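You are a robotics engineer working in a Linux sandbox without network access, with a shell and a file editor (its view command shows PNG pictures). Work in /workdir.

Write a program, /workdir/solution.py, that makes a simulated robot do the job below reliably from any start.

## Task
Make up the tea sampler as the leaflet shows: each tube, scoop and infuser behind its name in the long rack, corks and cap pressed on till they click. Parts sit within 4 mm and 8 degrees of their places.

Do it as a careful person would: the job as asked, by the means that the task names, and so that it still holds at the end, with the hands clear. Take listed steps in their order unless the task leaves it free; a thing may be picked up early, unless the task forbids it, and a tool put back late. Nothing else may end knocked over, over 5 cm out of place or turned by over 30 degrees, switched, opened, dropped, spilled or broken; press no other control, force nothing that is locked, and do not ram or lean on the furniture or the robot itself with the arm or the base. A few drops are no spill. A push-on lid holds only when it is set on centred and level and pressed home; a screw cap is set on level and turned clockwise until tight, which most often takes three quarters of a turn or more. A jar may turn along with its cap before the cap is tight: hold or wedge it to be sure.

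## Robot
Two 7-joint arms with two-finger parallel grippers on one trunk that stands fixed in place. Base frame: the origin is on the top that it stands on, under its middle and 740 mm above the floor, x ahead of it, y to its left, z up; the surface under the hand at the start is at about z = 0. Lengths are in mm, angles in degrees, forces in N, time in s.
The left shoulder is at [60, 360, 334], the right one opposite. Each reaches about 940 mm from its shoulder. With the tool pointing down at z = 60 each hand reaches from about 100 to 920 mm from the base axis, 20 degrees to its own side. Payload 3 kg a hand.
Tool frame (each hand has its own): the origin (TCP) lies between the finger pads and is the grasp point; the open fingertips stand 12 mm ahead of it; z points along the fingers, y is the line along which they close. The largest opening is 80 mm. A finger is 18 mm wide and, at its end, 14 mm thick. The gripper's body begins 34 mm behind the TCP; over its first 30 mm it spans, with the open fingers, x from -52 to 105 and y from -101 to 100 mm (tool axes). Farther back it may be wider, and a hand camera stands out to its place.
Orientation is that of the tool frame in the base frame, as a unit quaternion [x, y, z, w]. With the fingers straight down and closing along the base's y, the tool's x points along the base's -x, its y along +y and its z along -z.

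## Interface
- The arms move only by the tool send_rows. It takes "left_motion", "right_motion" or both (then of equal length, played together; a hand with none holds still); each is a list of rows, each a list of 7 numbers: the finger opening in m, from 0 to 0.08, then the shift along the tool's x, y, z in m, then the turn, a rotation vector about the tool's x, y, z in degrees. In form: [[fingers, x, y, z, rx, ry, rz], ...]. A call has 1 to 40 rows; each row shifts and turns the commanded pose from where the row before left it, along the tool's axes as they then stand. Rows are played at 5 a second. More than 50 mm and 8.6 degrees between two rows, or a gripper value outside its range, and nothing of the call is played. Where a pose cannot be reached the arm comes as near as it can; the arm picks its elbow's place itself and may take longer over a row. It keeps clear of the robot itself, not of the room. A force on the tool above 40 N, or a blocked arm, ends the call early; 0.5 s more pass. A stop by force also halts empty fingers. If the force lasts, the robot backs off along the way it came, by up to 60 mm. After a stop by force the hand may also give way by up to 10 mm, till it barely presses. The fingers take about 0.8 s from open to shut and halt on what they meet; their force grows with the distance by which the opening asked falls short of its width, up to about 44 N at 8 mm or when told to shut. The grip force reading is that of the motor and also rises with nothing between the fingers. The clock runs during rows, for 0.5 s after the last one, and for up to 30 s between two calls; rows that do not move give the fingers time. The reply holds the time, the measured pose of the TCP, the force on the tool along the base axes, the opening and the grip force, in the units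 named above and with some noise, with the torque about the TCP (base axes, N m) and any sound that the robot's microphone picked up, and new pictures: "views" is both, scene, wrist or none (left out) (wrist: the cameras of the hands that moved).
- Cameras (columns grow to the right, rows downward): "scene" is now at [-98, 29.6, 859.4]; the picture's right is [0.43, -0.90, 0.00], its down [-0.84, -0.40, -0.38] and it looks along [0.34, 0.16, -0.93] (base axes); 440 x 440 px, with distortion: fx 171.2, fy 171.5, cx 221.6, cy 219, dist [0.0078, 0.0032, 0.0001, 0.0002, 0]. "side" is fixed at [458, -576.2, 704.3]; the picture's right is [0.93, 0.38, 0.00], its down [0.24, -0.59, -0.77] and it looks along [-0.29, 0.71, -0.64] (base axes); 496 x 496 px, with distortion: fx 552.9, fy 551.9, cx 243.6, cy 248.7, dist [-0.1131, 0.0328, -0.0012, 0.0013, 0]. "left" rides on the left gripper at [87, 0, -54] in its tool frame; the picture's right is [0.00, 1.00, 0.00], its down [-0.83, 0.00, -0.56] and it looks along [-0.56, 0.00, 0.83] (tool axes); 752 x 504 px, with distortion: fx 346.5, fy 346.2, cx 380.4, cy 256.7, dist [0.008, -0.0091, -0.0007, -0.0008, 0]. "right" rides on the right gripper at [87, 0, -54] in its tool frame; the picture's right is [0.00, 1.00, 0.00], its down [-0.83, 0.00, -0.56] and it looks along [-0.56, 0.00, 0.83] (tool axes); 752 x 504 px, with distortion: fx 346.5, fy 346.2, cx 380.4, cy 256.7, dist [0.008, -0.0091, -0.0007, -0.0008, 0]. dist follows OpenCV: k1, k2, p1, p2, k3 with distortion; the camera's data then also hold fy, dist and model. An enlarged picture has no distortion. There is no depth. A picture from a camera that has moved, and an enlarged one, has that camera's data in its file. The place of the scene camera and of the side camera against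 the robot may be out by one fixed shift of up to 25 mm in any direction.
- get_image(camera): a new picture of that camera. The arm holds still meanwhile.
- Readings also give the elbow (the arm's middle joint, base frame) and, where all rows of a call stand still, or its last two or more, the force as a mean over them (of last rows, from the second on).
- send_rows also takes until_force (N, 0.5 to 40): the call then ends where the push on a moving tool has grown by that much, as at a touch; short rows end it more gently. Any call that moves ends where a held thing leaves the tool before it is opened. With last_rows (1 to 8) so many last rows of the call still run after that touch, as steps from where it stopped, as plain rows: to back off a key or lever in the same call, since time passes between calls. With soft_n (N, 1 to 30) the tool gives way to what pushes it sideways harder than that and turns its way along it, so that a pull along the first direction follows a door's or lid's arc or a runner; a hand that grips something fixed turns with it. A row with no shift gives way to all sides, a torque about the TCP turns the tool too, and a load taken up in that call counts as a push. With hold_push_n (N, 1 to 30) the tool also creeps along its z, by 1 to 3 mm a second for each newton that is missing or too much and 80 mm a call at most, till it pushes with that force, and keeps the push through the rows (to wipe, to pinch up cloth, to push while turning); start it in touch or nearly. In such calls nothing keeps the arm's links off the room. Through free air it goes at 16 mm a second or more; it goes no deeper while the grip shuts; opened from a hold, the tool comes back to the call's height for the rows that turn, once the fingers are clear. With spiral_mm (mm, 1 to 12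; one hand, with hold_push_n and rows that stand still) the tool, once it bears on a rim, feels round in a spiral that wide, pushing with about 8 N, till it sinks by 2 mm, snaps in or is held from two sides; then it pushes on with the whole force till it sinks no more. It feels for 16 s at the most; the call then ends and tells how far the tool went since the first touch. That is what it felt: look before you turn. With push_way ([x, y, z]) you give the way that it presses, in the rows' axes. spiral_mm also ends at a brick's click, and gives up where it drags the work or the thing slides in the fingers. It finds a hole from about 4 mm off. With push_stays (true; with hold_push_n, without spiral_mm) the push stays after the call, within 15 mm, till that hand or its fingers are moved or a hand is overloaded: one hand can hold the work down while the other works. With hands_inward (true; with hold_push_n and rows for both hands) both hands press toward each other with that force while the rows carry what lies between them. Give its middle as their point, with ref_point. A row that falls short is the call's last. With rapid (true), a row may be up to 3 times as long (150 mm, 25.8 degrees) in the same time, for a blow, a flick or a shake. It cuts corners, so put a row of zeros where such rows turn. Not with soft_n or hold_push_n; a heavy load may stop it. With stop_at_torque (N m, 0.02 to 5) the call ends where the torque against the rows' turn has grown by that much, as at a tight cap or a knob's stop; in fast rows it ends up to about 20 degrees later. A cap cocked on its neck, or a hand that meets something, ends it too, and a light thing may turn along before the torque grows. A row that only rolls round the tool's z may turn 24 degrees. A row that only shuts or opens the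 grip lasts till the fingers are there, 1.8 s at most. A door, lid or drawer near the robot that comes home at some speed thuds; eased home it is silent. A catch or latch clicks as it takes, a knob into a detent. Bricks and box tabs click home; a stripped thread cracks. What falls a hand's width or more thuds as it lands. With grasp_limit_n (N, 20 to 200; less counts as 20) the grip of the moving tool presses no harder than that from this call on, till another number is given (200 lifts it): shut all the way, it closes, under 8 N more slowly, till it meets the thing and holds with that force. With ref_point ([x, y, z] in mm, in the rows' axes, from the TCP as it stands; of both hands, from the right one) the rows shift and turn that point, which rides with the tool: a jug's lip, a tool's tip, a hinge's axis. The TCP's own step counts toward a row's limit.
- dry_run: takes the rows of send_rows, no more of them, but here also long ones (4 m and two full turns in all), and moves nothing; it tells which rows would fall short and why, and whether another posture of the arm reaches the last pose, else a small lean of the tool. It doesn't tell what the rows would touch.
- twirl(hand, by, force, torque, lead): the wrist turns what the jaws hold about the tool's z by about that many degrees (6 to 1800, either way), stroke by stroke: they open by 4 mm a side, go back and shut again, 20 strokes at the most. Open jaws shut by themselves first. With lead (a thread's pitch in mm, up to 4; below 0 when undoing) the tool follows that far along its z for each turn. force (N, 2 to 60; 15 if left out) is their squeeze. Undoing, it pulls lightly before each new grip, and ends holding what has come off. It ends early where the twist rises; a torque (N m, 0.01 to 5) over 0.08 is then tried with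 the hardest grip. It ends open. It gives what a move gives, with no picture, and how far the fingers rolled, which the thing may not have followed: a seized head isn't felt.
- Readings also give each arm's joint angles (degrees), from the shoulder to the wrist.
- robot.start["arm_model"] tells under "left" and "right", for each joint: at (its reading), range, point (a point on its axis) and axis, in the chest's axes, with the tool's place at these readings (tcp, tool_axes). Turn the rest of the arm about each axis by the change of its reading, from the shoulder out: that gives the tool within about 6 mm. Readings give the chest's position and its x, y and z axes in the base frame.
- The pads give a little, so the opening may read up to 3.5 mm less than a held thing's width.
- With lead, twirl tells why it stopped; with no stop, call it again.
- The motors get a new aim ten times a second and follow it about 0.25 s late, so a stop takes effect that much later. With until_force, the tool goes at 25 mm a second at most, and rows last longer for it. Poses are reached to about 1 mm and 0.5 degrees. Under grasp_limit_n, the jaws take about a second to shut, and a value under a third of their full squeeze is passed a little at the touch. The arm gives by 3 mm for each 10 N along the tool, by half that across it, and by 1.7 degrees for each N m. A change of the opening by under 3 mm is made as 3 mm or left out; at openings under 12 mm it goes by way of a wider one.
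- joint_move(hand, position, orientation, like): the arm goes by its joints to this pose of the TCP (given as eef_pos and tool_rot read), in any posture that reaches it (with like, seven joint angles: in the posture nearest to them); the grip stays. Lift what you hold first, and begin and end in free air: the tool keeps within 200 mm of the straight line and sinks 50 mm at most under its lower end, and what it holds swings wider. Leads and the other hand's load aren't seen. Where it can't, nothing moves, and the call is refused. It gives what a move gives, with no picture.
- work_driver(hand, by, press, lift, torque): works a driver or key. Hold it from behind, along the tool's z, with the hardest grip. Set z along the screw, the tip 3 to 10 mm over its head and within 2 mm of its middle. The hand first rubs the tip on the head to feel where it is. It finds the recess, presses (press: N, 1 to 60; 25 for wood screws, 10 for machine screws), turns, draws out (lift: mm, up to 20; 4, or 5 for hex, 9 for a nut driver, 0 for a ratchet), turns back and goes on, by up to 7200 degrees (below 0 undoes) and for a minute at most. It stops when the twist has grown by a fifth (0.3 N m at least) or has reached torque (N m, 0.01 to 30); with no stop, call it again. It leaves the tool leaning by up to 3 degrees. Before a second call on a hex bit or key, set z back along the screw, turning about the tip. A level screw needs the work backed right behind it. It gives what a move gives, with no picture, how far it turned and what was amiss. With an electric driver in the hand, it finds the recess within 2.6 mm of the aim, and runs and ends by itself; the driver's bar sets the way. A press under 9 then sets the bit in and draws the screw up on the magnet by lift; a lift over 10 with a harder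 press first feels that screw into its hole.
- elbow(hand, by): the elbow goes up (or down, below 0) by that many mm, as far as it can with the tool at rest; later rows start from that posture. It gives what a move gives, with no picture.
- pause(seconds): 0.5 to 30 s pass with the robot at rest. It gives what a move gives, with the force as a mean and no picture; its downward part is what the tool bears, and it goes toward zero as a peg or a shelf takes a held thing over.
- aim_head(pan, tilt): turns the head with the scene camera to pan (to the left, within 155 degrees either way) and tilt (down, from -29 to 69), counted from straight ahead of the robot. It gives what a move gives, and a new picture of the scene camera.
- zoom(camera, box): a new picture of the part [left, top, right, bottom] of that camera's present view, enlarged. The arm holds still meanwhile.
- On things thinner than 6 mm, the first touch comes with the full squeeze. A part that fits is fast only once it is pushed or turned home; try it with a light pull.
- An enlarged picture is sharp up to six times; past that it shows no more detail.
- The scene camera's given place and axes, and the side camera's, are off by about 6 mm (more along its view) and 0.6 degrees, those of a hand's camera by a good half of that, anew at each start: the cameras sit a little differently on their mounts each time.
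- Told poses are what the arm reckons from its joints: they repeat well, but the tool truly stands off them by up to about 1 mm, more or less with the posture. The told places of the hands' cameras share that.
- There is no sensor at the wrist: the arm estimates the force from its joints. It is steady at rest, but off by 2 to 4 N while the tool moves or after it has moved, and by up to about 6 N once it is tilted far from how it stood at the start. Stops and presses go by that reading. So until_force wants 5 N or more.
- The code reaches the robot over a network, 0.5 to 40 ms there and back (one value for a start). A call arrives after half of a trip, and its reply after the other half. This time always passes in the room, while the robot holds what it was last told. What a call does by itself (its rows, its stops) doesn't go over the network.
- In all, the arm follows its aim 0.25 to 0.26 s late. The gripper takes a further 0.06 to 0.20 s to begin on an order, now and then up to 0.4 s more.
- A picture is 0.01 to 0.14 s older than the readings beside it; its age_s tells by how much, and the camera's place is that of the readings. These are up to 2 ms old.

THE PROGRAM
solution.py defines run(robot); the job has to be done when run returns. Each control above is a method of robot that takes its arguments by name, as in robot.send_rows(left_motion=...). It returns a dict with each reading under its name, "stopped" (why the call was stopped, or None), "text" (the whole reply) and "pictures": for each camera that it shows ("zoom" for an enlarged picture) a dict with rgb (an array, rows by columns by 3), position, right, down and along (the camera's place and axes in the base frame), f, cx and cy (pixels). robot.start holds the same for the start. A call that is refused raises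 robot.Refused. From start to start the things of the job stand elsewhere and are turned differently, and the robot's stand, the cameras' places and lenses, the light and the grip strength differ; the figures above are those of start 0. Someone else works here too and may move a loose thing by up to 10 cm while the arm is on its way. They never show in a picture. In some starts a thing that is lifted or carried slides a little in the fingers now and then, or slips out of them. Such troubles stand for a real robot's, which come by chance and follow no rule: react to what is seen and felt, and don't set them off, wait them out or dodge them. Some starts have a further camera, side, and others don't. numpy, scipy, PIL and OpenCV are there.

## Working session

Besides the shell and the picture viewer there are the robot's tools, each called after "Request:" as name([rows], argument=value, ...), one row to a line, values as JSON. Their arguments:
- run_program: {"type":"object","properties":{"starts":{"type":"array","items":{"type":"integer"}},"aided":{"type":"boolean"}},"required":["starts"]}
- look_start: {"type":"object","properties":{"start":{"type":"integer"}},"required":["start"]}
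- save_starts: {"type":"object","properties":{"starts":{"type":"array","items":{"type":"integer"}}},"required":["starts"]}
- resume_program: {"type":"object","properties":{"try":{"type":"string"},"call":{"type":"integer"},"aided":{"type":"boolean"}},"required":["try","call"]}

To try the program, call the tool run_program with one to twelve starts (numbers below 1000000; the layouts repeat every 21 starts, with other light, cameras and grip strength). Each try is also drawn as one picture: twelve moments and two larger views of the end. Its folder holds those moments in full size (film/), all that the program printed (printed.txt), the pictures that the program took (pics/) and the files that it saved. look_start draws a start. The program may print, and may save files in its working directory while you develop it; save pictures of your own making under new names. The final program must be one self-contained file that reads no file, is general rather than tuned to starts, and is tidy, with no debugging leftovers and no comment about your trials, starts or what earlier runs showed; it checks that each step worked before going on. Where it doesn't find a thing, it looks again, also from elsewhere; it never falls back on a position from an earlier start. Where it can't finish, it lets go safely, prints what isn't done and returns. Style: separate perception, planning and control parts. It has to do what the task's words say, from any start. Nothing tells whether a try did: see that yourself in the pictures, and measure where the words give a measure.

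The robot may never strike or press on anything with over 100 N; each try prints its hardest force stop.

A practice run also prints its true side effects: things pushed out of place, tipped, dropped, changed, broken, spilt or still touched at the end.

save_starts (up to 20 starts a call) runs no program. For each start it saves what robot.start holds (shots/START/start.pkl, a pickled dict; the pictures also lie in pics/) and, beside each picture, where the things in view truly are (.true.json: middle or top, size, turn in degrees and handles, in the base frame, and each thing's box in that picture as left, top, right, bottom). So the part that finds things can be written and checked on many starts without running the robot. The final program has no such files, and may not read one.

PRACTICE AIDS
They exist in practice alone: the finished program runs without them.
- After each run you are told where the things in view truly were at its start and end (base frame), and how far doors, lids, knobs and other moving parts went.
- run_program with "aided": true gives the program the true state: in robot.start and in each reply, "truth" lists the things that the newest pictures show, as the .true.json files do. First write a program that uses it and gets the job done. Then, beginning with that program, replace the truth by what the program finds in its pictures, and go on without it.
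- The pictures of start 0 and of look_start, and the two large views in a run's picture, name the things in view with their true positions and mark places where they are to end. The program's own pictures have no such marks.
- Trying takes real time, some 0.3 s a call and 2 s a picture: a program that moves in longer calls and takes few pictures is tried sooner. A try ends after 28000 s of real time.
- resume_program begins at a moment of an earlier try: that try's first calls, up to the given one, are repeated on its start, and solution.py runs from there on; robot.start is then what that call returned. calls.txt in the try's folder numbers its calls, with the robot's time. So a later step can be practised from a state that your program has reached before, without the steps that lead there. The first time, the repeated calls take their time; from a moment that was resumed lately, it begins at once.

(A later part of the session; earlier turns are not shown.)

Request:
run_program(starts=[179,180,181,182,183,184,185,186,187,188,189,193])

```text
start 179: the program ran to its end; ended at 1240 s after 722 calls; force stops 0; side effects: none; picture: runs/033_start179/film.png
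truly, at the start (base frame, mm): sampler rack middle [246.0, 319.0, 21.0], turned -93.0 degrees; mint tube middle [294.0, 7.0, 56.0], turned -116.0 degrees; rose tube middle [241.0, 610.0, 56.0], turned -80.0 degrees; chamomile tube middle [361.0, -52.0, 56.0], turned -92.0 degrees; lavender tube middle [245.0, 726.0, 56.0], turned -106.0 degrees; marigold tube middle [293.0, -51.0, 56.0], turned -68.0 degrees; cornflower tube middle [313.0, 724.0, 56.0], turned -82.0 degrees; rosehip tube middle [243.0, 668.0, 56.0], turned -95.0 degrees; cinnamon tube middle [295.0, 65.0, 56.0], turned -107.0 degrees; tea scoop middle [311.0, 666.0, 60.0], turned -92.0 degrees; stick infuser middle [362.0, 6.0, 56.0], turned -91.0 degrees; cork stopper middle [356.0, 532.0, 14.0], turned 32.0 degrees; cork stopper middle [361.0, 300.0, 14.0], turned -22.0 degrees; cork stopper middle [433.0, 401.0, 14.0], turned 69.0 degrees; cork stopper middle [492.0, 10.0, 14.0], turned 178.0 degrees; cork stopper middle [444.0, 491.0, 14.0], turned -50.0 degrees
truly, at the end (base frame, mm): sampler rack middle [246.0, 319.0, 21.0], turned -93.0 degrees; mint tube middle [252.0, 445.0, 62.0], turned 149.0 degrees; rose tube middle [250.0, 410.0, 62.0], turned -8.0 degrees; chamomile tube middle [249.0, 374.0, 62.0], turned -148.0 degrees; lavender tube middle [247.0, 337.0, 62.0], turned 34.0 degrees; marigold tube middle [245.0, 301.0, 62.0], turned 1.0 degrees; cornflower tube middle [243.0, 265.0, 62.0], turned -151.0 degrees; rosehip tube middle [242.0, 229.0, 62.0], turned -173.0 degrees; cinnamon tube middle [240.0, 194.0, 62.0], turned -80.0 degrees; tea scoop middle [255.0, 482.0, 66.0], turned -94.0 degrees; stick infuser middle [238.0, 156.0, 62.0], turned -57.0 degrees; cork stopper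 middle [252.0, 445.0, 114.0], turned 1.0 degrees; cork stopper middle [247.0, 337.0, 114.0], turned -26.0 degrees; cork stopper middle [249.0, 374.0, 114.0], turned 146.0 degrees; cork stopper middle [242.0, 229.0, 114.0], turned -148.0 degrees; cork stopper middle [250.0, 410.0, 114.0], turned -134.0 degrees
Trying again at 1122 s: stopped in row 4 (right hand): the held thing left the tool; the commanded pose is now the measured one
The tea sampler is made up.

start 180: the program ran to its end; ended at 1041 s after 660 calls; force stops 0; side effects: none; picture: runs/033_start180/film.png
truly, at the start (base frame, mm): sampler rack middle [267.0, 104.0, 21.0], turned -89.0 degrees; mint tube middle [287.0, -219.0, 56.0], turned -102.0 degrees; rose tube middle [300.0, 423.0, 56.0], turned -105.0 degrees; chamomile tube middle [366.0, -260.0, 56.0], turned -78.0 degrees; lavender tube middle [352.0, 527.0, 56.0], turned -131.0 degrees; marigold tube middle [300.0, -276.0, 56.0], turned -54.0 degrees; cornflower tube middle [413.0, 496.0, 56.0], turned -107.0 degrees; rosehip tube middle [326.0, 475.0, 56.0], turned -120.0 degrees; cinnamon tube middle [274.0, -162.0, 56.0], turned -93.0 degrees; tea scoop middle [387.0, 444.0, 60.0], turned -117.0 degrees; stick infuser middle [353.0, -204.0, 56.0], turned -77.0 degrees; cork stopper middle [168.0, 398.0, 14.0], turned -70.0 degrees; cork stopper middle [358.0, 141.0, 14.0], turned -2.0 degrees; cork stopper middle [114.0, 23.0, 14.0], turned -39.0 degrees; cork stopper middle [88.0, 84.0, 14.0], turned 109.0 degrees; cork stopper middle [403.0, -46.0, 14.0], turned -100.0 degrees
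truly, at the end (base frame, mm): sampler rack middle [267.0, 104.0, 21.0], turned -89.0 degrees; mint tube middle [263.0, 229.0, 62.0], turned -162.0 degrees; rose tube middle [264.0, 194.0, 62.0], turned -73.0 degrees; chamomile tube middle [265.0, 157.0, 62.0], turned -1.0 degrees; lavender tube middle [266.0, 122.0, 62.0], turned 111.0 degrees; marigold tube middle [267.0, 86.0, 62.0], turned 16.0 degrees; cornflower tube middle [268.0, 50.0, 62.0], turned -120.0 degrees; rosehip tube middle [269.0, 14.0, 62.0], turned 137.0 degrees; cinnamon tube middle [269.0, -22.0, 62.0], turned -98.0 degrees; tea scoop middle [264.0, 266.0, 66.0], turned -88.0 degrees; stick infuser middle [270.0, -60.0, 62.0], turned -58.0 degrees; cork stopper middle [269.0, -22.0, 114.0], turned -117.0 degrees; cork stopper middle [265.0, 157.0, 114.0], turned -29.0 degrees; cork stopper middle [267.0, 86.0, 114.0], turned -74.0 degrees; cork stopper middle [266.0, 122.0, 114.0], turned 41.0 degrees; cork stopper middle [268.0, 50.0, 114.0], turned -85.0 degrees
Trying again at 639 s: the cork is not where it was
The tea sampler is made up.

start 181: the program ran to its end; ended at 1180 s after 720 calls; force stops 0; side effects: none; picture: runs/033_start181/film.png
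truly, at the start (base frame, mm): sampler rack middle [276.0, 119.0, 21.0], turned -81.0 degrees; mint tube middle [295.0, -209.0, 56.0], turned -103.0 degrees; rose tube middle [306.0, 404.0, 56.0], turned -62.0 degrees; chamomile tube middle [374.0, -251.0, 56.0], turned -79.0 degrees; lavender tube middle [274.0, 516.0, 56.0], turned -88.0 degrees; marigold tube middle [308.0, -266.0, 56.0], turned -55.0 degrees; cornflower tube middle [340.0, 534.0, 56.0], turned -64.0 degrees; rosehip tube middle [290.0, 460.0, 56.0], turned -77.0 degrees; cinnamon tube middle [283.0, -152.0, 56.0], turned -94.0 degrees; tea scoop middle [356.0, 478.0, 60.0], turned -74.0 degrees; stick infuser middle [362.0, -194.0, 56.0], turned -78.0 degrees; cork stopper middle [172.0, 454.0, 14.0], turned 39.0 degrees; cork stopper middle [121.0, 41.0, 14.0], turned -143.0 degrees; cork stopper middle [454.0, 54.0, 14.0], turned -105.0 degrees; cork stopper middle [454.0, 309.0, 14.0], turned -45.0 degrees; cork stopper middle [97.0, 225.0, 14.0], turned -69.0 degrees
truly, at the end (base frame, mm): sampler rack middle [276.0, 120.0, 21.0], turned -81.0 degrees; mint tube middle [256.0, 244.0, 62.0], turned -169.0 degrees; rose tube middle [262.0, 209.0, 62.0], turned -53.0 degrees; chamomile tube middle [268.0, 173.0, 62.0], turned 35.0 degrees; lavender tube middle [273.0, 137.0, 62.0], turned 143.0 degrees; marigold tube middle [278.0, 102.0, 62.0], turned 29.0 degrees; cornflower tube middle [284.0, 66.0, 62.0], turned -85.0 degrees; rosehip tube middle [289.0, 30.0, 62.0], turned -140.0 degrees; cinnamon tube middle [296.0, -5.0, 62.0], turned -70.0 degrees; tea scoop middle [251.0, 280.0, 66.0], turned -81.0 degrees; stick infuser middle [301.0, -42.0, 62.0], turned -36.0 degrees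; cork stopper middle [296.0, -5.0, 114.0], turned -73.0 degrees; cork stopper middle [273.0, 137.0, 114.0], turned 102.0 degrees; cork stopper middle [278.0, 102.0, 115.0], turned -59.0 degrees; cork stopper middle [256.0, 245.0, 114.0], turned 30.0 degrees; cork stopper middle [262.0, 209.0, 114.0], turned -78.0 degrees
Trying again at 234 s: stopped in row 4 (left hand): the held thing left the tool; the commanded pose is now the measured one
Trying again at 534 s: no way there
The tea sampler is made up.

start 182: the program ran to its end; ended at 947 s after 640 calls; force stops 0; side effects: none; picture: runs/033_start182/film.png
truly, at the start (base frame, mm): sampler rack middle [298.0, 27.0, 21.0], turned -100.0 degrees; mint tube middle [235.0, -337.0, 56.0], turned -115.0 degrees; rose tube middle [233.0, 297.0, 56.0], turned -88.0 degrees; chamomile tube middle [303.0, -395.0, 56.0], turned -91.0 degrees; lavender tube middle [254.0, 411.0, 56.0], turned -114.0 degrees; marigold tube middle [235.0, -395.0, 56.0], turned -67.0 degrees; cornflower tube middle [321.0, 399.0, 56.0], turned -90.0 degrees; rosehip tube middle [244.0, 354.0, 56.0], turned -103.0 degrees; cinnamon tube middle [235.0, -279.0, 56.0], turned -106.0 degrees; tea scoop middle [311.0, 342.0, 60.0], turned -100.0 degrees; stick infuser middle [303.0, -337.0, 56.0], turned -90.0 degrees; cork stopper middle [395.0, 462.0, 14.0], turned 45.0 degrees; cork stopper middle [147.0, 30.0, 14.0], turned -14.0 degrees; cork stopper middle [421.0, 99.0, 14.0], turned 131.0 degrees; cork stopper middle [455.0, 341.0, 14.0], turned 60.0 degrees; cork stopper middle [398.0, -222.0, 14.0], turned 119.0 degrees
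truly, at the end (base frame, mm): sampler rack middle [298.0, 27.0, 21.0], turned -100.0 degrees; mint tube middle [321.0, 151.0, 62.0], turned -155.0 degrees; rose tube middle [314.0, 115.0, 62.0], turned -120.0 degrees; chamomile tube middle [307.0, 80.0, 62.0], turned 123.0 degrees; lavender tube middle [301.0, 44.0, 62.0], turned -41.0 degrees; marigold tube middle [294.0, 10.0, 62.0], turned -153.0 degrees; cornflower tube middle [287.0, -27.0, 62.0], turned 34.0 degrees; rosehip tube middle [282.0, -62.0, 62.0], turned -9.0 degrees; cinnamon tube middle [275.0, -97.0, 62.0], turned -96.0 degrees; tea scoop middle [328.0, 186.0, 66.0], turned -100.0 degrees; stick infuser middle [268.0, -134.0, 62.0], turned -130.0 degrees; cork stopper middle [321.0, 151.0, 114.0], turned -28.0 degrees; cork stopper middle [301.0, 44.0, 114.0], turned -26.0 degrees; cork stopper middle [307.0, 80.0, 114.0], turned 150.0 degrees; cork stopper middle [314.0, 115.0, 113.0], turned 85.0 degrees; cork stopper middle [282.0, -62.0, 114.0], turned 153.0 degrees
The tea sampler is made up.

start 183: the program ran to its end; ended at 1061 s after 675 calls; force stops 0; side effects: none; picture: runs/033_start183/film.png
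truly, at the start (base frame, mm): sampler rack middle [288.0, 229.0, 21.0], turned -94.0 degrees; mint tube middle [304.0, -90.0, 56.0], turned -139.0 degrees; rose tube middle [341.0, 490.0, 56.0], turned -71.0 degrees; chamomile tube middle [343.0, -170.0, 56.0], turned -115.0 degrees; lavender tube middle [327.0, 605.0, 56.0], turned -97.0 degrees; marigold tube middle [281.0, -143.0, 56.0], turned -91.0 degrees; cornflower tube middle [395.0, 613.0, 56.0], turned -73.0 degrees; rosehip tube middle [334.0, 548.0, 56.0], turned -86.0 degrees; cinnamon tube middle [328.0, -37.0, 56.0], turned -130.0 degrees; tea scoop middle [402.0, 556.0, 60.0], turned -83.0 degrees; stick infuser middle [367.0, -117.0, 56.0], turned -114.0 degrees; cork stopper middle [431.0, 224.0, 14.0], turned 121.0 degrees; cork stopper middle [182.0, 511.0, 14.0], turned 118.0 degrees; cork stopper middle [119.0, 185.0, 14.0], turned 107.0 degrees; cork stopper middle [386.0, 93.0, 14.0], turned 27.0 degrees; cork stopper middle [402.0, 292.0, 14.0], turned -91.0 degrees
truly, at the end (base frame, mm): sampler rack middle [288.0, 229.0, 21.0], turned -94.0 degrees; mint tube middle [297.0, 354.0, 62.0], turned -67.0 degrees; rose tube middle [294.0, 319.0, 62.0], turned -106.0 degrees; chamomile tube middle [291.0, 283.0, 62.0], turned -28.0 degrees; lavender tube middle [289.0, 248.0, 62.0], turned -161.0 degrees; marigold tube middle [286.0, 211.0, 62.0], turned -20.0 degrees; cornflower tube middle [284.0, 176.0, 62.0], turned -167.0 degrees; rosehip tube middle [281.0, 139.0, 62.0], turned -30.0 degrees; cinnamon tube middle [279.0, 104.0, 62.0], turned -118.0 degrees; tea scoop middle [299.0, 391.0, 66.0], turned -93.0 degrees; stick infuser middle [277.0, 66.0, 62.0], turned -80.0 degrees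; cork stopper middle [289.0, 248.0, 114.0], turned 146.0 degrees; cork stopper middle [297.0, 354.0, 114.0], turned 85.0 degrees; cork stopper middle [286.0, 211.0, 114.0], turned 89.0 degrees; cork stopper middle [284.0, 176.0, 114.0], turned 56.0 degrees; cork stopper middle [291.0, 283.0, 114.0], turned -44.0 degrees
The tea sampler is made up.

start 184: the program ran to its end; ended at 1148 s after 688 calls; force stops 0; side effects: none; picture: runs/033_start184/film.png
truly, at the start (base frame, mm): sampler rack middle [260.0, 220.0, 21.0], turned -90.0 degrees; mint tube middle [275.0, -94.0, 56.0], turned -116.0 degrees; rose tube middle [178.0, 481.0, 56.0], turned -92.0 degrees; chamomile tube middle [342.0, -154.0, 56.0], turned -92.0 degrees; lavender tube middle [206.0, 594.0, 56.0], turned -118.0 degrees; marigold tube middle [274.0, -152.0, 56.0], turned -68.0 degrees; cornflower tube middle [272.0, 577.0, 56.0], turned -94.0 degrees; rosehip tube middle [192.0, 537.0, 56.0], turned -107.0 degrees; cinnamon tube middle [276.0, -36.0, 56.0], turned -107.0 degrees; tea scoop middle [258.0, 521.0, 60.0], turned -104.0 degrees; stick infuser middle [343.0, -96.0, 56.0], turned -91.0 degrees; cork stopper middle [453.0, 381.0, 14.0], turned -91.0 degrees; cork stopper middle [396.0, 114.0, 14.0], turned 134.0 degrees; cork stopper middle [391.0, 312.0, 14.0], turned 83.0 degrees; cork stopper middle [358.0, 567.0, 14.0], turned 11.0 degrees; cork stopper middle [123.0, 168.0, 14.0], turned -176.0 degrees
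truly, at the end (base frame, mm): sampler rack middle [260.0, 220.0, 21.0], turned -90.0 degrees; mint tube middle [260.0, 346.0, 62.0], turned -42.0 degrees; rose tube middle [259.0, 310.0, 62.0], turned -154.0 degrees; chamomile tube middle [260.0, 274.0, 62.0], turned 28.0 degrees; lavender tube middle [260.0, 238.0, 62.0], turned 148.0 degrees; marigold tube middle [260.0, 203.0, 62.0], turned -143.0 degrees; cornflower tube middle [260.0, 167.0, 62.0], turned 162.0 degrees; rosehip tube middle [260.0, 130.0, 62.0], turned 115.0 degrees; cinnamon tube middle [260.0, 95.0, 62.0], turned -92.0 degrees; tea scoop middle [261.0, 383.0, 66.0], turned -90.0 degrees; stick infuser middle [260.0, 57.0, 62.0], turned -75.0 degrees; cork stopper middle [259.0, 310.0, 114.0], turned -25.0 degrees; cork stopper middle [260.0, 167.0, 114.0], turned 149.0 degrees; cork stopper middle [260.0, 274.0, 114.0], turned 98.0 degrees; cork stopper middle [260.0, 346.0, 114.0], turned 85.0 degrees; cork stopper middle [260.0, 238.0, 114.0], turned 158.0 degrees
The tea sampler is made up.

start 185: the program ran to its end; ended at 1007 s after 661 calls; force stops 0; side effects: none; picture: runs/033_start185/film.png
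truly, at the start (base frame, mm): sampler rack middle [253.0, 34.0, 21.0], turned -91.0 degrees; mint tube middle [269.0, -296.0, 56.0], turned -119.0 degrees; rose tube middle [338.0, 304.0, 56.0], turned -83.0 degrees; chamomile tube middle [333.0, -358.0, 56.0], turned -95.0 degrees; lavender tube middle [349.0, 419.0, 56.0], turned -109.0 degrees; marigold tube middle [265.0, -354.0, 56.0], turned -71.0 degrees; cornflower tube middle [417.0, 413.0, 56.0], turned -85.0 degrees; rosehip tube middle [344.0, 362.0, 56.0], turned -98.0 degrees; cinnamon tube middle [273.0, -238.0, 56.0], turned -110.0 degrees; tea scoop middle [411.0, 355.0, 60.0], turned -95.0 degrees; stick infuser middle [337.0, -300.0, 56.0], turned -94.0 degrees; cork stopper middle [163.0, 65.0, 14.0], turned 104.0 degrees; cork stopper middle [141.0, 212.0, 14.0], turned 169.0 degrees; cork stopper middle [451.0, -143.0, 14.0], turned -36.0 degrees; cork stopper middle [394.0, -5.0, 14.0], turned -165.0 degrees; cork stopper middle [351.0, 190.0, 14.0], turned 104.0 degrees
truly, at the end (base frame, mm): sampler rack middle [253.0, 34.0, 21.0], turned -91.0 degrees; mint tube middle [255.0, 160.0, 62.0], turned 165.0 degrees; rose tube middle [255.0, 124.0, 62.0], turned -84.0 degrees; chamomile tube middle [254.0, 89.0, 62.0], turned -66.0 degrees; lavender tube middle [253.0, 53.0, 62.0], turned 175.0 degrees; marigold tube middle [253.0, 16.0, 62.0], turned -102.0 degrees; cornflower tube middle [252.0, -20.0, 62.0], turned -166.0 degrees; rosehip tube middle [251.0, -55.0, 62.0], turned -123.0 degrees; cinnamon tube middle [250.0, -92.0, 62.0], turned -102.0 degrees; tea scoop middle [257.0, 197.0, 66.0], turned -91.0 degrees; stick infuser middle [250.0, -130.0, 62.0], turned -135.0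 degrees; cork stopper middle [254.0, 89.0, 114.0], turned 153.0 degrees; cork stopper middle [255.0, 160.0, 114.0], turned 147.0 degrees; cork stopper middle [251.0, -55.0, 114.0], turned 8.0 degrees; cork stopper middle [253.0, 53.0, 114.0], turned -145.0 degrees; cork stopper middle [255.0, 124.0, 114.0], turned 103.0 degrees
Trying again at 431 s: the cork is not where it was
The tea sampler is made up.

start 186: the program ran to its end; ended at 1072 s after 727 calls; force stops 0; side effects: none; picture: runs/033_start186/film.png
truly, at the start (base frame, mm): sampler rack middle [306.0, 212.0, 21.0], turned -101.0 degrees; mint tube middle [266.0, -95.0, 56.0], turned -115.0 degrees; rose tube middle [182.0, 526.0, 56.0], turned -94.0 degrees; chamomile tube middle [334.0, -153.0, 56.0], turned -91.0 degrees; lavender tube middle [213.0, 638.0, 56.0], turned -120.0 degrees; marigold tube middle [266.0, -153.0, 56.0], turned -67.0 degrees; cornflower tube middle [279.0, 619.0, 56.0], turned -96.0 degrees; rosehip tube middle [197.0, 582.0, 56.0], turned -109.0 degrees; cinnamon tube middle [266.0, -37.0, 56.0], turned -106.0 degrees; tea scoop middle [263.0, 563.0, 60.0], turned -106.0 degrees; stick infuser middle [334.0, -95.0, 56.0], turned -90.0 degrees; cork stopper middle [461.0, 299.0, 14.0], turned 177.0 degrees; cork stopper middle [460.0, 184.0, 14.0], turned -139.0 degrees; cork stopper middle [167.0, 236.0, 14.0], turned 70.0 degrees; cork stopper middle [441.0, 380.0, 14.0], turned 99.0 degrees; cork stopper middle [183.0, 57.0, 14.0], turned 116.0 degrees
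truly, at the end (base frame, mm): sampler rack middle [306.0, 212.0, 21.0], turned -102.0 degrees; mint tube middle [331.0, 335.0, 62.0], turned -36.0 degrees; rose tube middle [324.0, 300.0, 62.0], turned -63.0 degrees; chamomile tube middle [317.0, 264.0, 62.0], turned 3.0 degrees; lavender tube middle [310.0, 229.0, 62.0], turned 133.0 degrees; marigold tube middle [303.0, 195.0, 62.0], turned -154.0 degrees; cornflower tube middle [295.0, 158.0, 62.0], turned -62.0 degrees; rosehip tube middle [288.0, 124.0, 62.0], turned 121.0 degrees; cinnamon tube middle [281.0, 88.0, 62.0], turned -103.0 degrees; tea scoop middle [339.0, 371.0, 66.0], turned -100.0 degrees; stick infuser middle [274.0, 51.0, 62.0], turned -59.0 degrees; cork stopper middle [324.0, 300.0, 114.0], turned -147.0 degrees; cork stopper middle [317.0, 264.0, 114.0], turned -88.0 degrees; cork stopper middle [310.0, 229.0, 114.0], turned 41.0 degrees; cork stopper middle [331.0, 335.0, 114.0], turned 124.0 degrees; cork stopper middle [303.0, 195.0, 114.0], turned 131.0 degrees
Trying again at 608 s: stopped in row 4 (right hand): the held thing left the tool; the commanded pose is now the measured one
Trying again at 757 s: the cork lies otherwise
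The tea sampler is made up.

start 187: the program ran to its end; ended at 1297 s after 841 calls; force stops 0; side effects: none; picture: runs/033_start187/film.png
truly, at the start (base frame, mm): sampler rack middle [261.0, -32.0, 21.0], turned 82.0 degrees; mint tube middle [298.0, -391.0, 56.0], turned -96.0 degrees; rose tube middle [298.0, 250.0, 56.0], turned -91.0 degrees; chamomile tube middle [381.0, -423.0, 56.0], turned -72.0 degrees; lavender tube middle [325.0, 363.0, 56.0], turned -117.0 degrees; marigold tube middle [317.0, -445.0, 56.0], turned -48.0 degrees; cornflower tube middle [392.0, 347.0, 56.0], turned -93.0 degrees; rosehip tube middle [312.0, 306.0, 56.0], turned -106.0 degrees; cinnamon tube middle [278.0, -336.0, 56.0], turned -87.0 degrees; tea scoop middle [378.0, 290.0, 60.0], turned -103.0 degrees; stick infuser middle [362.0, -368.0, 56.0], turned -71.0 degrees; cork stopper middle [207.0, 356.0, 14.0], turned -25.0 degrees; cork stopper middle [45.0, 80.0, 14.0], turned 113.0 degrees; cork stopper middle [209.0, 262.0, 14.0], turned -9.0 degrees; cork stopper middle [396.0, 13.0, 14.0], turned 101.0 degrees; cork stopper middle [448.0, -222.0, 14.0], turned -24.0 degrees
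truly, at the end (base frame, mm): sampler rack middle [261.0, -32.0, 21.0], turned 82.0 degrees; mint tube middle [243.0, -157.0, 62.0], turned -89.0 degrees; rose tube middle [249.0, -122.0, 62.0], turned 21.0 degrees; chamomile tube middle [254.0, -86.0, 62.0], turned 10.0 degrees; lavender tube middle [259.0, -51.0, 62.0], turned -95.0 degrees; marigold tube middle [263.0, -15.0, 62.0], turned 65.0 degrees; cornflower tube middle [268.0, 21.0, 62.0], turned -155.0 degrees; rosehip tube middle [274.0, 57.0, 62.0], turned -54.0 degrees; cinnamon tube middle [277.0, 93.0, 62.0], turned -25.0 degrees; tea scoop middle [238.0, -193.0, 66.0], turned 83.0 degrees; stick infuser middle [283.0, 129.0, 62.0], turned 21.0 degrees; cork stopper middle [277.0, 93.0, 114.0], turned 64.0 degrees; cork stopper middle [263.0, -15.0, 114.0], turned 135.0 degrees; cork stopper middle [274.0, 57.0, 114.0], turned 76.0 degrees; cork stopper middle [259.0, -51.0, 114.0], turned 80.0 degrees; cork stopper middle [243.0, -157.0, 114.0], turned -68.0 degrees
Trying again at 534 s: stopped in row 3 (left hand): the held thing left the tool; the commanded pose is now the measured one
Trying again at 579 s: the cork is not where it was
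Trying again at 665 s: the cork lies otherwise
Trying again at 686 s: stopped (right hand): the held thing left the tool; the commanded pose is now the measured one
Trying again at 829 s: the cork lies otherwise
The tea sampler is made up.

start 188: the program ran to its end; ended at 1054 s after 673 calls; force stops 0; side effects: none; picture: runs/033_start188/film.png
truly, at the start (base frame, mm): sampler rack middle [260.0, 28.0, 21.0], turned -91.0 degrees; mint tube middle [318.0, -323.0, 56.0], turned -86.0 degrees; rose tube middle [387.0, 284.0, 56.0], turned -71.0 degrees; chamomile tube middle [405.0, -341.0, 56.0], turned -62.0 degrees; lavender tube middle [373.0, 399.0, 56.0], turned -97.0 degrees; marigold tube middle [346.0, -374.0, 56.0], turned -38.0 degrees; cornflower tube middle [441.0, 407.0, 56.0], turned -73.0 degrees; rosehip tube middle [380.0, 342.0, 56.0], turned -86.0 degrees; cinnamon tube middle [290.0, -272.0, 56.0], turned -77.0 degrees; tea scoop middle [448.0, 350.0, 60.0], turned -83.0 degrees; stick infuser middle [377.0, -290.0, 56.0], turned -61.0 degrees; cork stopper middle [461.0, 140.0, 14.0], turned -55.0 degrees; cork stopper middle [93.0, -22.0, 14.0], turned 85.0 degrees; cork stopper middle [144.0, -15.0, 14.0], turned 113.0 degrees; cork stopper middle [431.0, -115.0, 14.0], turned -4.0 degrees; cork stopper middle [104.0, -110.0, 14.0], turned 173.0 degrees
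truly, at the end (base frame, mm): sampler rack middle [260.0, 28.0, 21.0], turned -91.0 degrees; mint tube middle [263.0, 155.0, 62.0], turned 151.0 degrees; rose tube middle [262.0, 118.0, 62.0], turned -72.0 degrees; chamomile tube middle [261.0, 82.0, 62.0], turned -33.0 degrees; lavender tube middle [261.0, 46.0, 62.0], turned -158.0 degrees; marigold tube middle [260.0, 11.0, 62.0], turned -60.0 degrees; cornflower tube middle [260.0, -26.0, 62.0], turned -107.0 degrees; rosehip tube middle [259.0, -61.0, 62.0], turned -117.0 degrees; cinnamon tube middle [258.0, -98.0, 62.0], turned -54.0 degrees; tea scoop middle [264.0, 191.0, 66.0], turned -91.0 degrees; stick infuser middle [257.0, -135.0, 62.0], turned -134.0 degrees; cork stopper middle [263.0, 155.0, 114.0], turned -31.0 degrees; cork stopper middle [261.0, 46.0, 114.0], turned -5.0 degrees; cork stopper middle [261.0, 82.0, 114.0], turned 130.0 degrees; cork stopper middle [260.0, -26.0, 114.0], turned 29.0 degrees; cork stopper middle [259.0, -61.0, 114.0], turned 166.0 degrees
The tea sampler is made up.

start 189: the program did not end by itself; ended at 65 s after 38 calls; force stops 0; side effects: none; picture: runs/033_start189/film.png
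truly, at the start (base frame, mm): sampler rack middle [203.0, 181.0, 21.0], turned -93.0 degrees; mint tube middle [233.0, -157.0, 56.0], turned -113.0 degrees; rose tube middle [176.0, 466.0, 56.0], turned -82.0 degrees; chamomile tube middle [303.0, -213.0, 56.0], turned -89.0 degrees; lavender tube middle [184.0, 581.0, 56.0], turned -108.0 degrees; marigold tube middle [235.0, -215.0, 56.0], turned -65.0 degrees; cornflower tube middle [251.0, 577.0, 56.0], turned -84.0 degrees; rosehip tube middle [180.0, 524.0, 56.0], turned -97.0 degrees; cinnamon tube middle [231.0, -99.0, 56.0], turned -104.0 degrees; tea scoop middle [247.0, 519.0, 60.0], turned -94.0 degrees; stick infuser middle [301.0, -155.0, 56.0], turned -88.0 degrees; cork stopper middle [16.0, 224.0, 14.0], turned 165.0 degrees; cork stopper middle [389.0, 485.0, 14.0], turned -12.0 degrees; cork stopper middle [355.0, 62.0, 14.0], turned 12.0 degrees; cork stopper middle [96.0, 231.0, 14.0], turned 128.0 degrees; cork stopper middle [75.0, 62.0, 14.0], turned -3.0 degrees
truly, at the end (base frame, mm): sampler rack middle [203.0, 181.0, 21.0], turned -93.0 degrees; mint tube middle [233.0, -157.0, 56.0], turned -113.0 degrees; rose tube middle [176.0, 466.0, 56.0], turned -82.0 degrees; chamomile tube middle [303.0, -213.0, 56.0], turned -89.0 degrees; lavender tube middle [184.0, 581.0, 56.0], turned -108.0 degrees; marigold tube middle [235.0, -215.0, 56.0], turned -65.0 degrees; cornflower tube middle [251.0, 577.0, 56.0], turned -84.0 degrees; rosehip tube middle [180.0, 524.0, 56.0], turned -97.0 degrees; cinnamon tube middle [231.0, -99.0, 56.0], turned -104.0 degrees; tea scoop middle [247.0, 519.0, 60.0], turned -94.0 degrees; stick infuser middle [301.0, -155.0, 56.0], turned -88.0 degrees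; cork stopper middle [16.0, 224.0, 14.0], turned 165.0 degrees; cork stopper middle [389.0, 485.0, 14.0], turned -12.0 degrees; cork stopper middle [355.0, 62.0, 14.0], turned 12.0 degrees; cork stopper middle [96.0, 231.0, 14.0], turned 128.0 degrees; cork stopper middle [75.0, 62.0, 14.0], turned -3.0 degrees

start 193: the program ran to its end; ended at 1152 s after 702 calls; force stops 0; side effects: none; picture: runs/033_start193/film.png
truly, at the start (base frame, mm): sampler rack middle [277.0, 242.0, 21.0], turned -86.0 degrees; mint tube middle [267.0, -60.0, 56.0], turned -112.0 degrees; rose tube middle [294.0, 512.0, 56.0], turned -55.0 degrees; chamomile tube middle [338.0, -114.0, 56.0], turned -88.0 degrees; lavender tube middle [248.0, 618.0, 56.0], turned -81.0 degrees; marigold tube middle [270.0, -118.0, 56.0], turned -64.0 degrees; cornflower tube middle [311.0, 645.0, 56.0], turned -57.0 degrees; rosehip tube middle [271.0, 565.0, 56.0], turned -70.0 degrees; cinnamon tube middle [264.0, -2.0, 56.0], turned -103.0 degrees; tea scoop middle [334.0, 592.0, 60.0], turned -67.0 degrees; stick infuser middle [335.0, -56.0, 56.0], turned -87.0 degrees; cork stopper middle [169.0, 93.0, 14.0], turned 120.0 degrees; cork stopper middle [404.0, 278.0, 14.0], turned -22.0 degrees; cork stopper middle [88.0, 223.0, 14.0], turned 176.0 degrees; cork stopper middle [402.0, 17.0, 14.0], turned -39.0 degrees; cork stopper middle [374.0, 159.0, 14.0], turned 149.0 degrees
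truly, at the end (base frame, mm): sampler rack middle [277.0, 242.0, 21.0], turned -86.0 degrees; mint tube middle [266.0, 367.0, 62.0], turned -168.0 degrees; rose tube middle [271.0, 331.0, 62.0], turned -95.0 degrees; chamomile tube middle [273.0, 296.0, 62.0], turned -24.0 degrees; lavender tube middle [276.0, 260.0, 62.0], turned -154.0 degrees; marigold tube middle [278.0, 225.0, 62.0], turned 16.0 degrees; cornflower tube middle [280.0, 189.0, 62.0], turned -142.0 degrees; rosehip tube middle [283.0, 153.0, 62.0], turned -170.0 degrees; cinnamon tube middle [286.0, 116.0, 62.0], turned -98.0 degrees; tea scoop middle [265.0, 404.0, 66.0], turned -87.0 degrees; stick infuser middle [289.0, 79.0, 62.0], turned -55.0 degrees; cork stopper middle [276.0, 260.0, 114.0], turned 109.0 degrees; cork stopper middle [266.0, 367.0, 114.0], turned -2.0 degrees; cork stopper middle [271.0, 331.0, 114.0], turned 163.0 degrees; cork stopper middle [278.0, 225.0, 114.0], turned -20.0 degrees; cork stopper middle [273.0, 296.0, 114.0], turned 109.0 degrees
The tea sampler is made up.
```

```bash
cut -c1-260 /tmp/synth1.txt
```

```text
1000: 13 238 kL-35(0.44) scL-55(0.20)
1001: 14 379 
1002: 15 382 scL-25(0.33) caL25>
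1003: 16 491 roL55(0.34) kL-35(0.37) scL-35(0.20)
1004: 17 343 caR20! kL-55(4, 3)(0.46)>
1005: 18 559 kR20(0.38)
1006: 19 201 caL15>
1007: 20 104 
```

```bash
cd /workdir; ls -la runs/033_start189 runs/033_start189/pics | head -50; cat runs/033_start189/printed.txt; tail -8 runs/033_start189/calls.txt; free -m; ps aux --sort=-rss | head -5 | cut -c1-160; cat /sys/fs/cgroup/memory.max /sys/fs/cgroup/memory.events 2>/dev/null; df -h /workdir /tmp | cat
```

```text
runs/033_start189:
total 1144
drwxr-xr-x   4 agent agent    4096 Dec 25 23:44 .
drwxr-xr-x 186 agent agent    4096 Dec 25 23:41 ..
-rw-r--r--   1 agent agent     769 Jan  1  1970 calls.txt
drwxr-xr-x   2 agent agent    4096 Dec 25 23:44 film
-rw-r--r--   1 agent agent 1028426 Jan  1  1970 film.png
drwxr-xr-x   2 agent agent    4096 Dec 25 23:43 pics
-rw-r--r--   1 agent agent       0 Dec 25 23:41 printed.txt
-rw-r--r--   1 agent agent  117396 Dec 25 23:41 solution.py

runs/033_start189/pics:
total 7940
drwxr-xr-x 2 agent agent   4096 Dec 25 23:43 .
drwxr-xr-x 4 agent agent   4096 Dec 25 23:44 ..
-rw-r--r-- 1 agent agent    273 Jan  1  1970 000_left.json
-rw-r--r-- 1 agent agent 464475 Jan  1  1970 000_left.png
-rw-r--r-- 1 agent agent    272 Jan  1  1970 000_right.json
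-rw-r--r-- 1 agent agent 573812 Jan  1  1970 000_right.png
-rw-r--r-- 1 agent agent    267 Jan  1  1970 000_scene.json
-rw-r--r-- 1 agent agent 314835 Jan  1  1970 000_scene.png
-rw-r--r-- 1 agent agent    270 Jan  1  1970 000_side.json
-rw-r--r-- 1 agent agent 378147 Jan  1  1970 000_side.png
-rw-r--r-- 1 agent agent    273 Jan  1  1970 007_left.json
-rw-r--r-- 1 agent agent 460744 Jan  1  1970 007_left.png
-rw-r--r-- 1 agent agent    273 Jan  1  1970 009_left.json
-rw-r--r-- 1 agent agent 485342 Jan  1  1970 009_left.png
-rw-r--r-- 1 agent agent    272 Jan  1  1970 012_left.json
-rw-r--r-- 1 agent agent 502839 Jan  1  1970 012_left.png
-rw-r--r-- 1 agent agent    273 Jan  1  1970 017_right.json
-rw-r--r-- 1 agent agent 566140 Jan  1  1970 017_right.png
-rw-r--r-- 1 agent agent    274 Jan  1  1970 019_right.json
-rw-r--r-- 1 agent agent 564171 Jan  1  1970 019_right.png
-rw-r--r-- 1 agent agent    270 Jan  1  1970 022_right.json
-rw-r--r-- 1 agent agent 561922 Jan  1  1970 022_right.png
-rw-r--r-- 1 agent agent    273 Jan  1  1970 024_right.json
-rw-r--r-- 1 agent agent 562971 Jan  1  1970 024_right.png
-rw-r--r-- 1 agent agent    272 Jan  1  1970 027_right.json
-rw-r--r-- 1 agent agent 546102 Jan  1  1970 027_right.png
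-rw-r--r-- 1 agent agent    276 Jan  1  1970 030_right.json
-rw-r--r-- 1 agent agent 571687 Jan  1  1970 030_right.png
-rw-r--r-- 1 agent agent    271 Jan  1  1970 041_left.json
-rw-r--r-- 1 agent agent 508377 Jan  1  1970 041_left.png
-rw-r--r-- 1 agent agent    271 Jan  1  1970 044_left.json
-rw-r--r-- 1 agent agent 462849 Jan  1  1970 044_left.png
-rw-r--r-- 1 agent agent    278 Jan  1  1970 048_left.json
-rw-r--r-- 1 agent agent 491837 Jan  1  1970 048_left.png
31 52.3 s joint_move
32 53.3 s joint_move
33 54.2 s send_rows
34 57.7 s joint_move
35 58.6 s send_rows
36 60.5 s joint_move
37 64.2 s joint_move
38 65.1 s send_rows
               total        used        free      shared  buff/cache   available
Mem:            3984         495        3329          13         402        3489
Swap:              0           0           0
USER       PID %CPU %MEM    VSZ   RSS TTY      STAT START   TIME COMMAND
root         1  0.4  0.3  67620 14872 ?        S<Ll Dec25   5:00 /process_api --firecracker-init --addr 0.0.0.0:2024 --max-ws-buffer-size 32768 --block-local-co
agent    14352  0.0  0.1   7112  4236 ?        R    00:24   0:00 ps aux --sort=-rss
Filesystem      Size  Used Avail Use% Mounted on
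/dev/vda        252G  9.8G   72G  13% /
/dev/vda        252G  9.8G   72G  13% /
```

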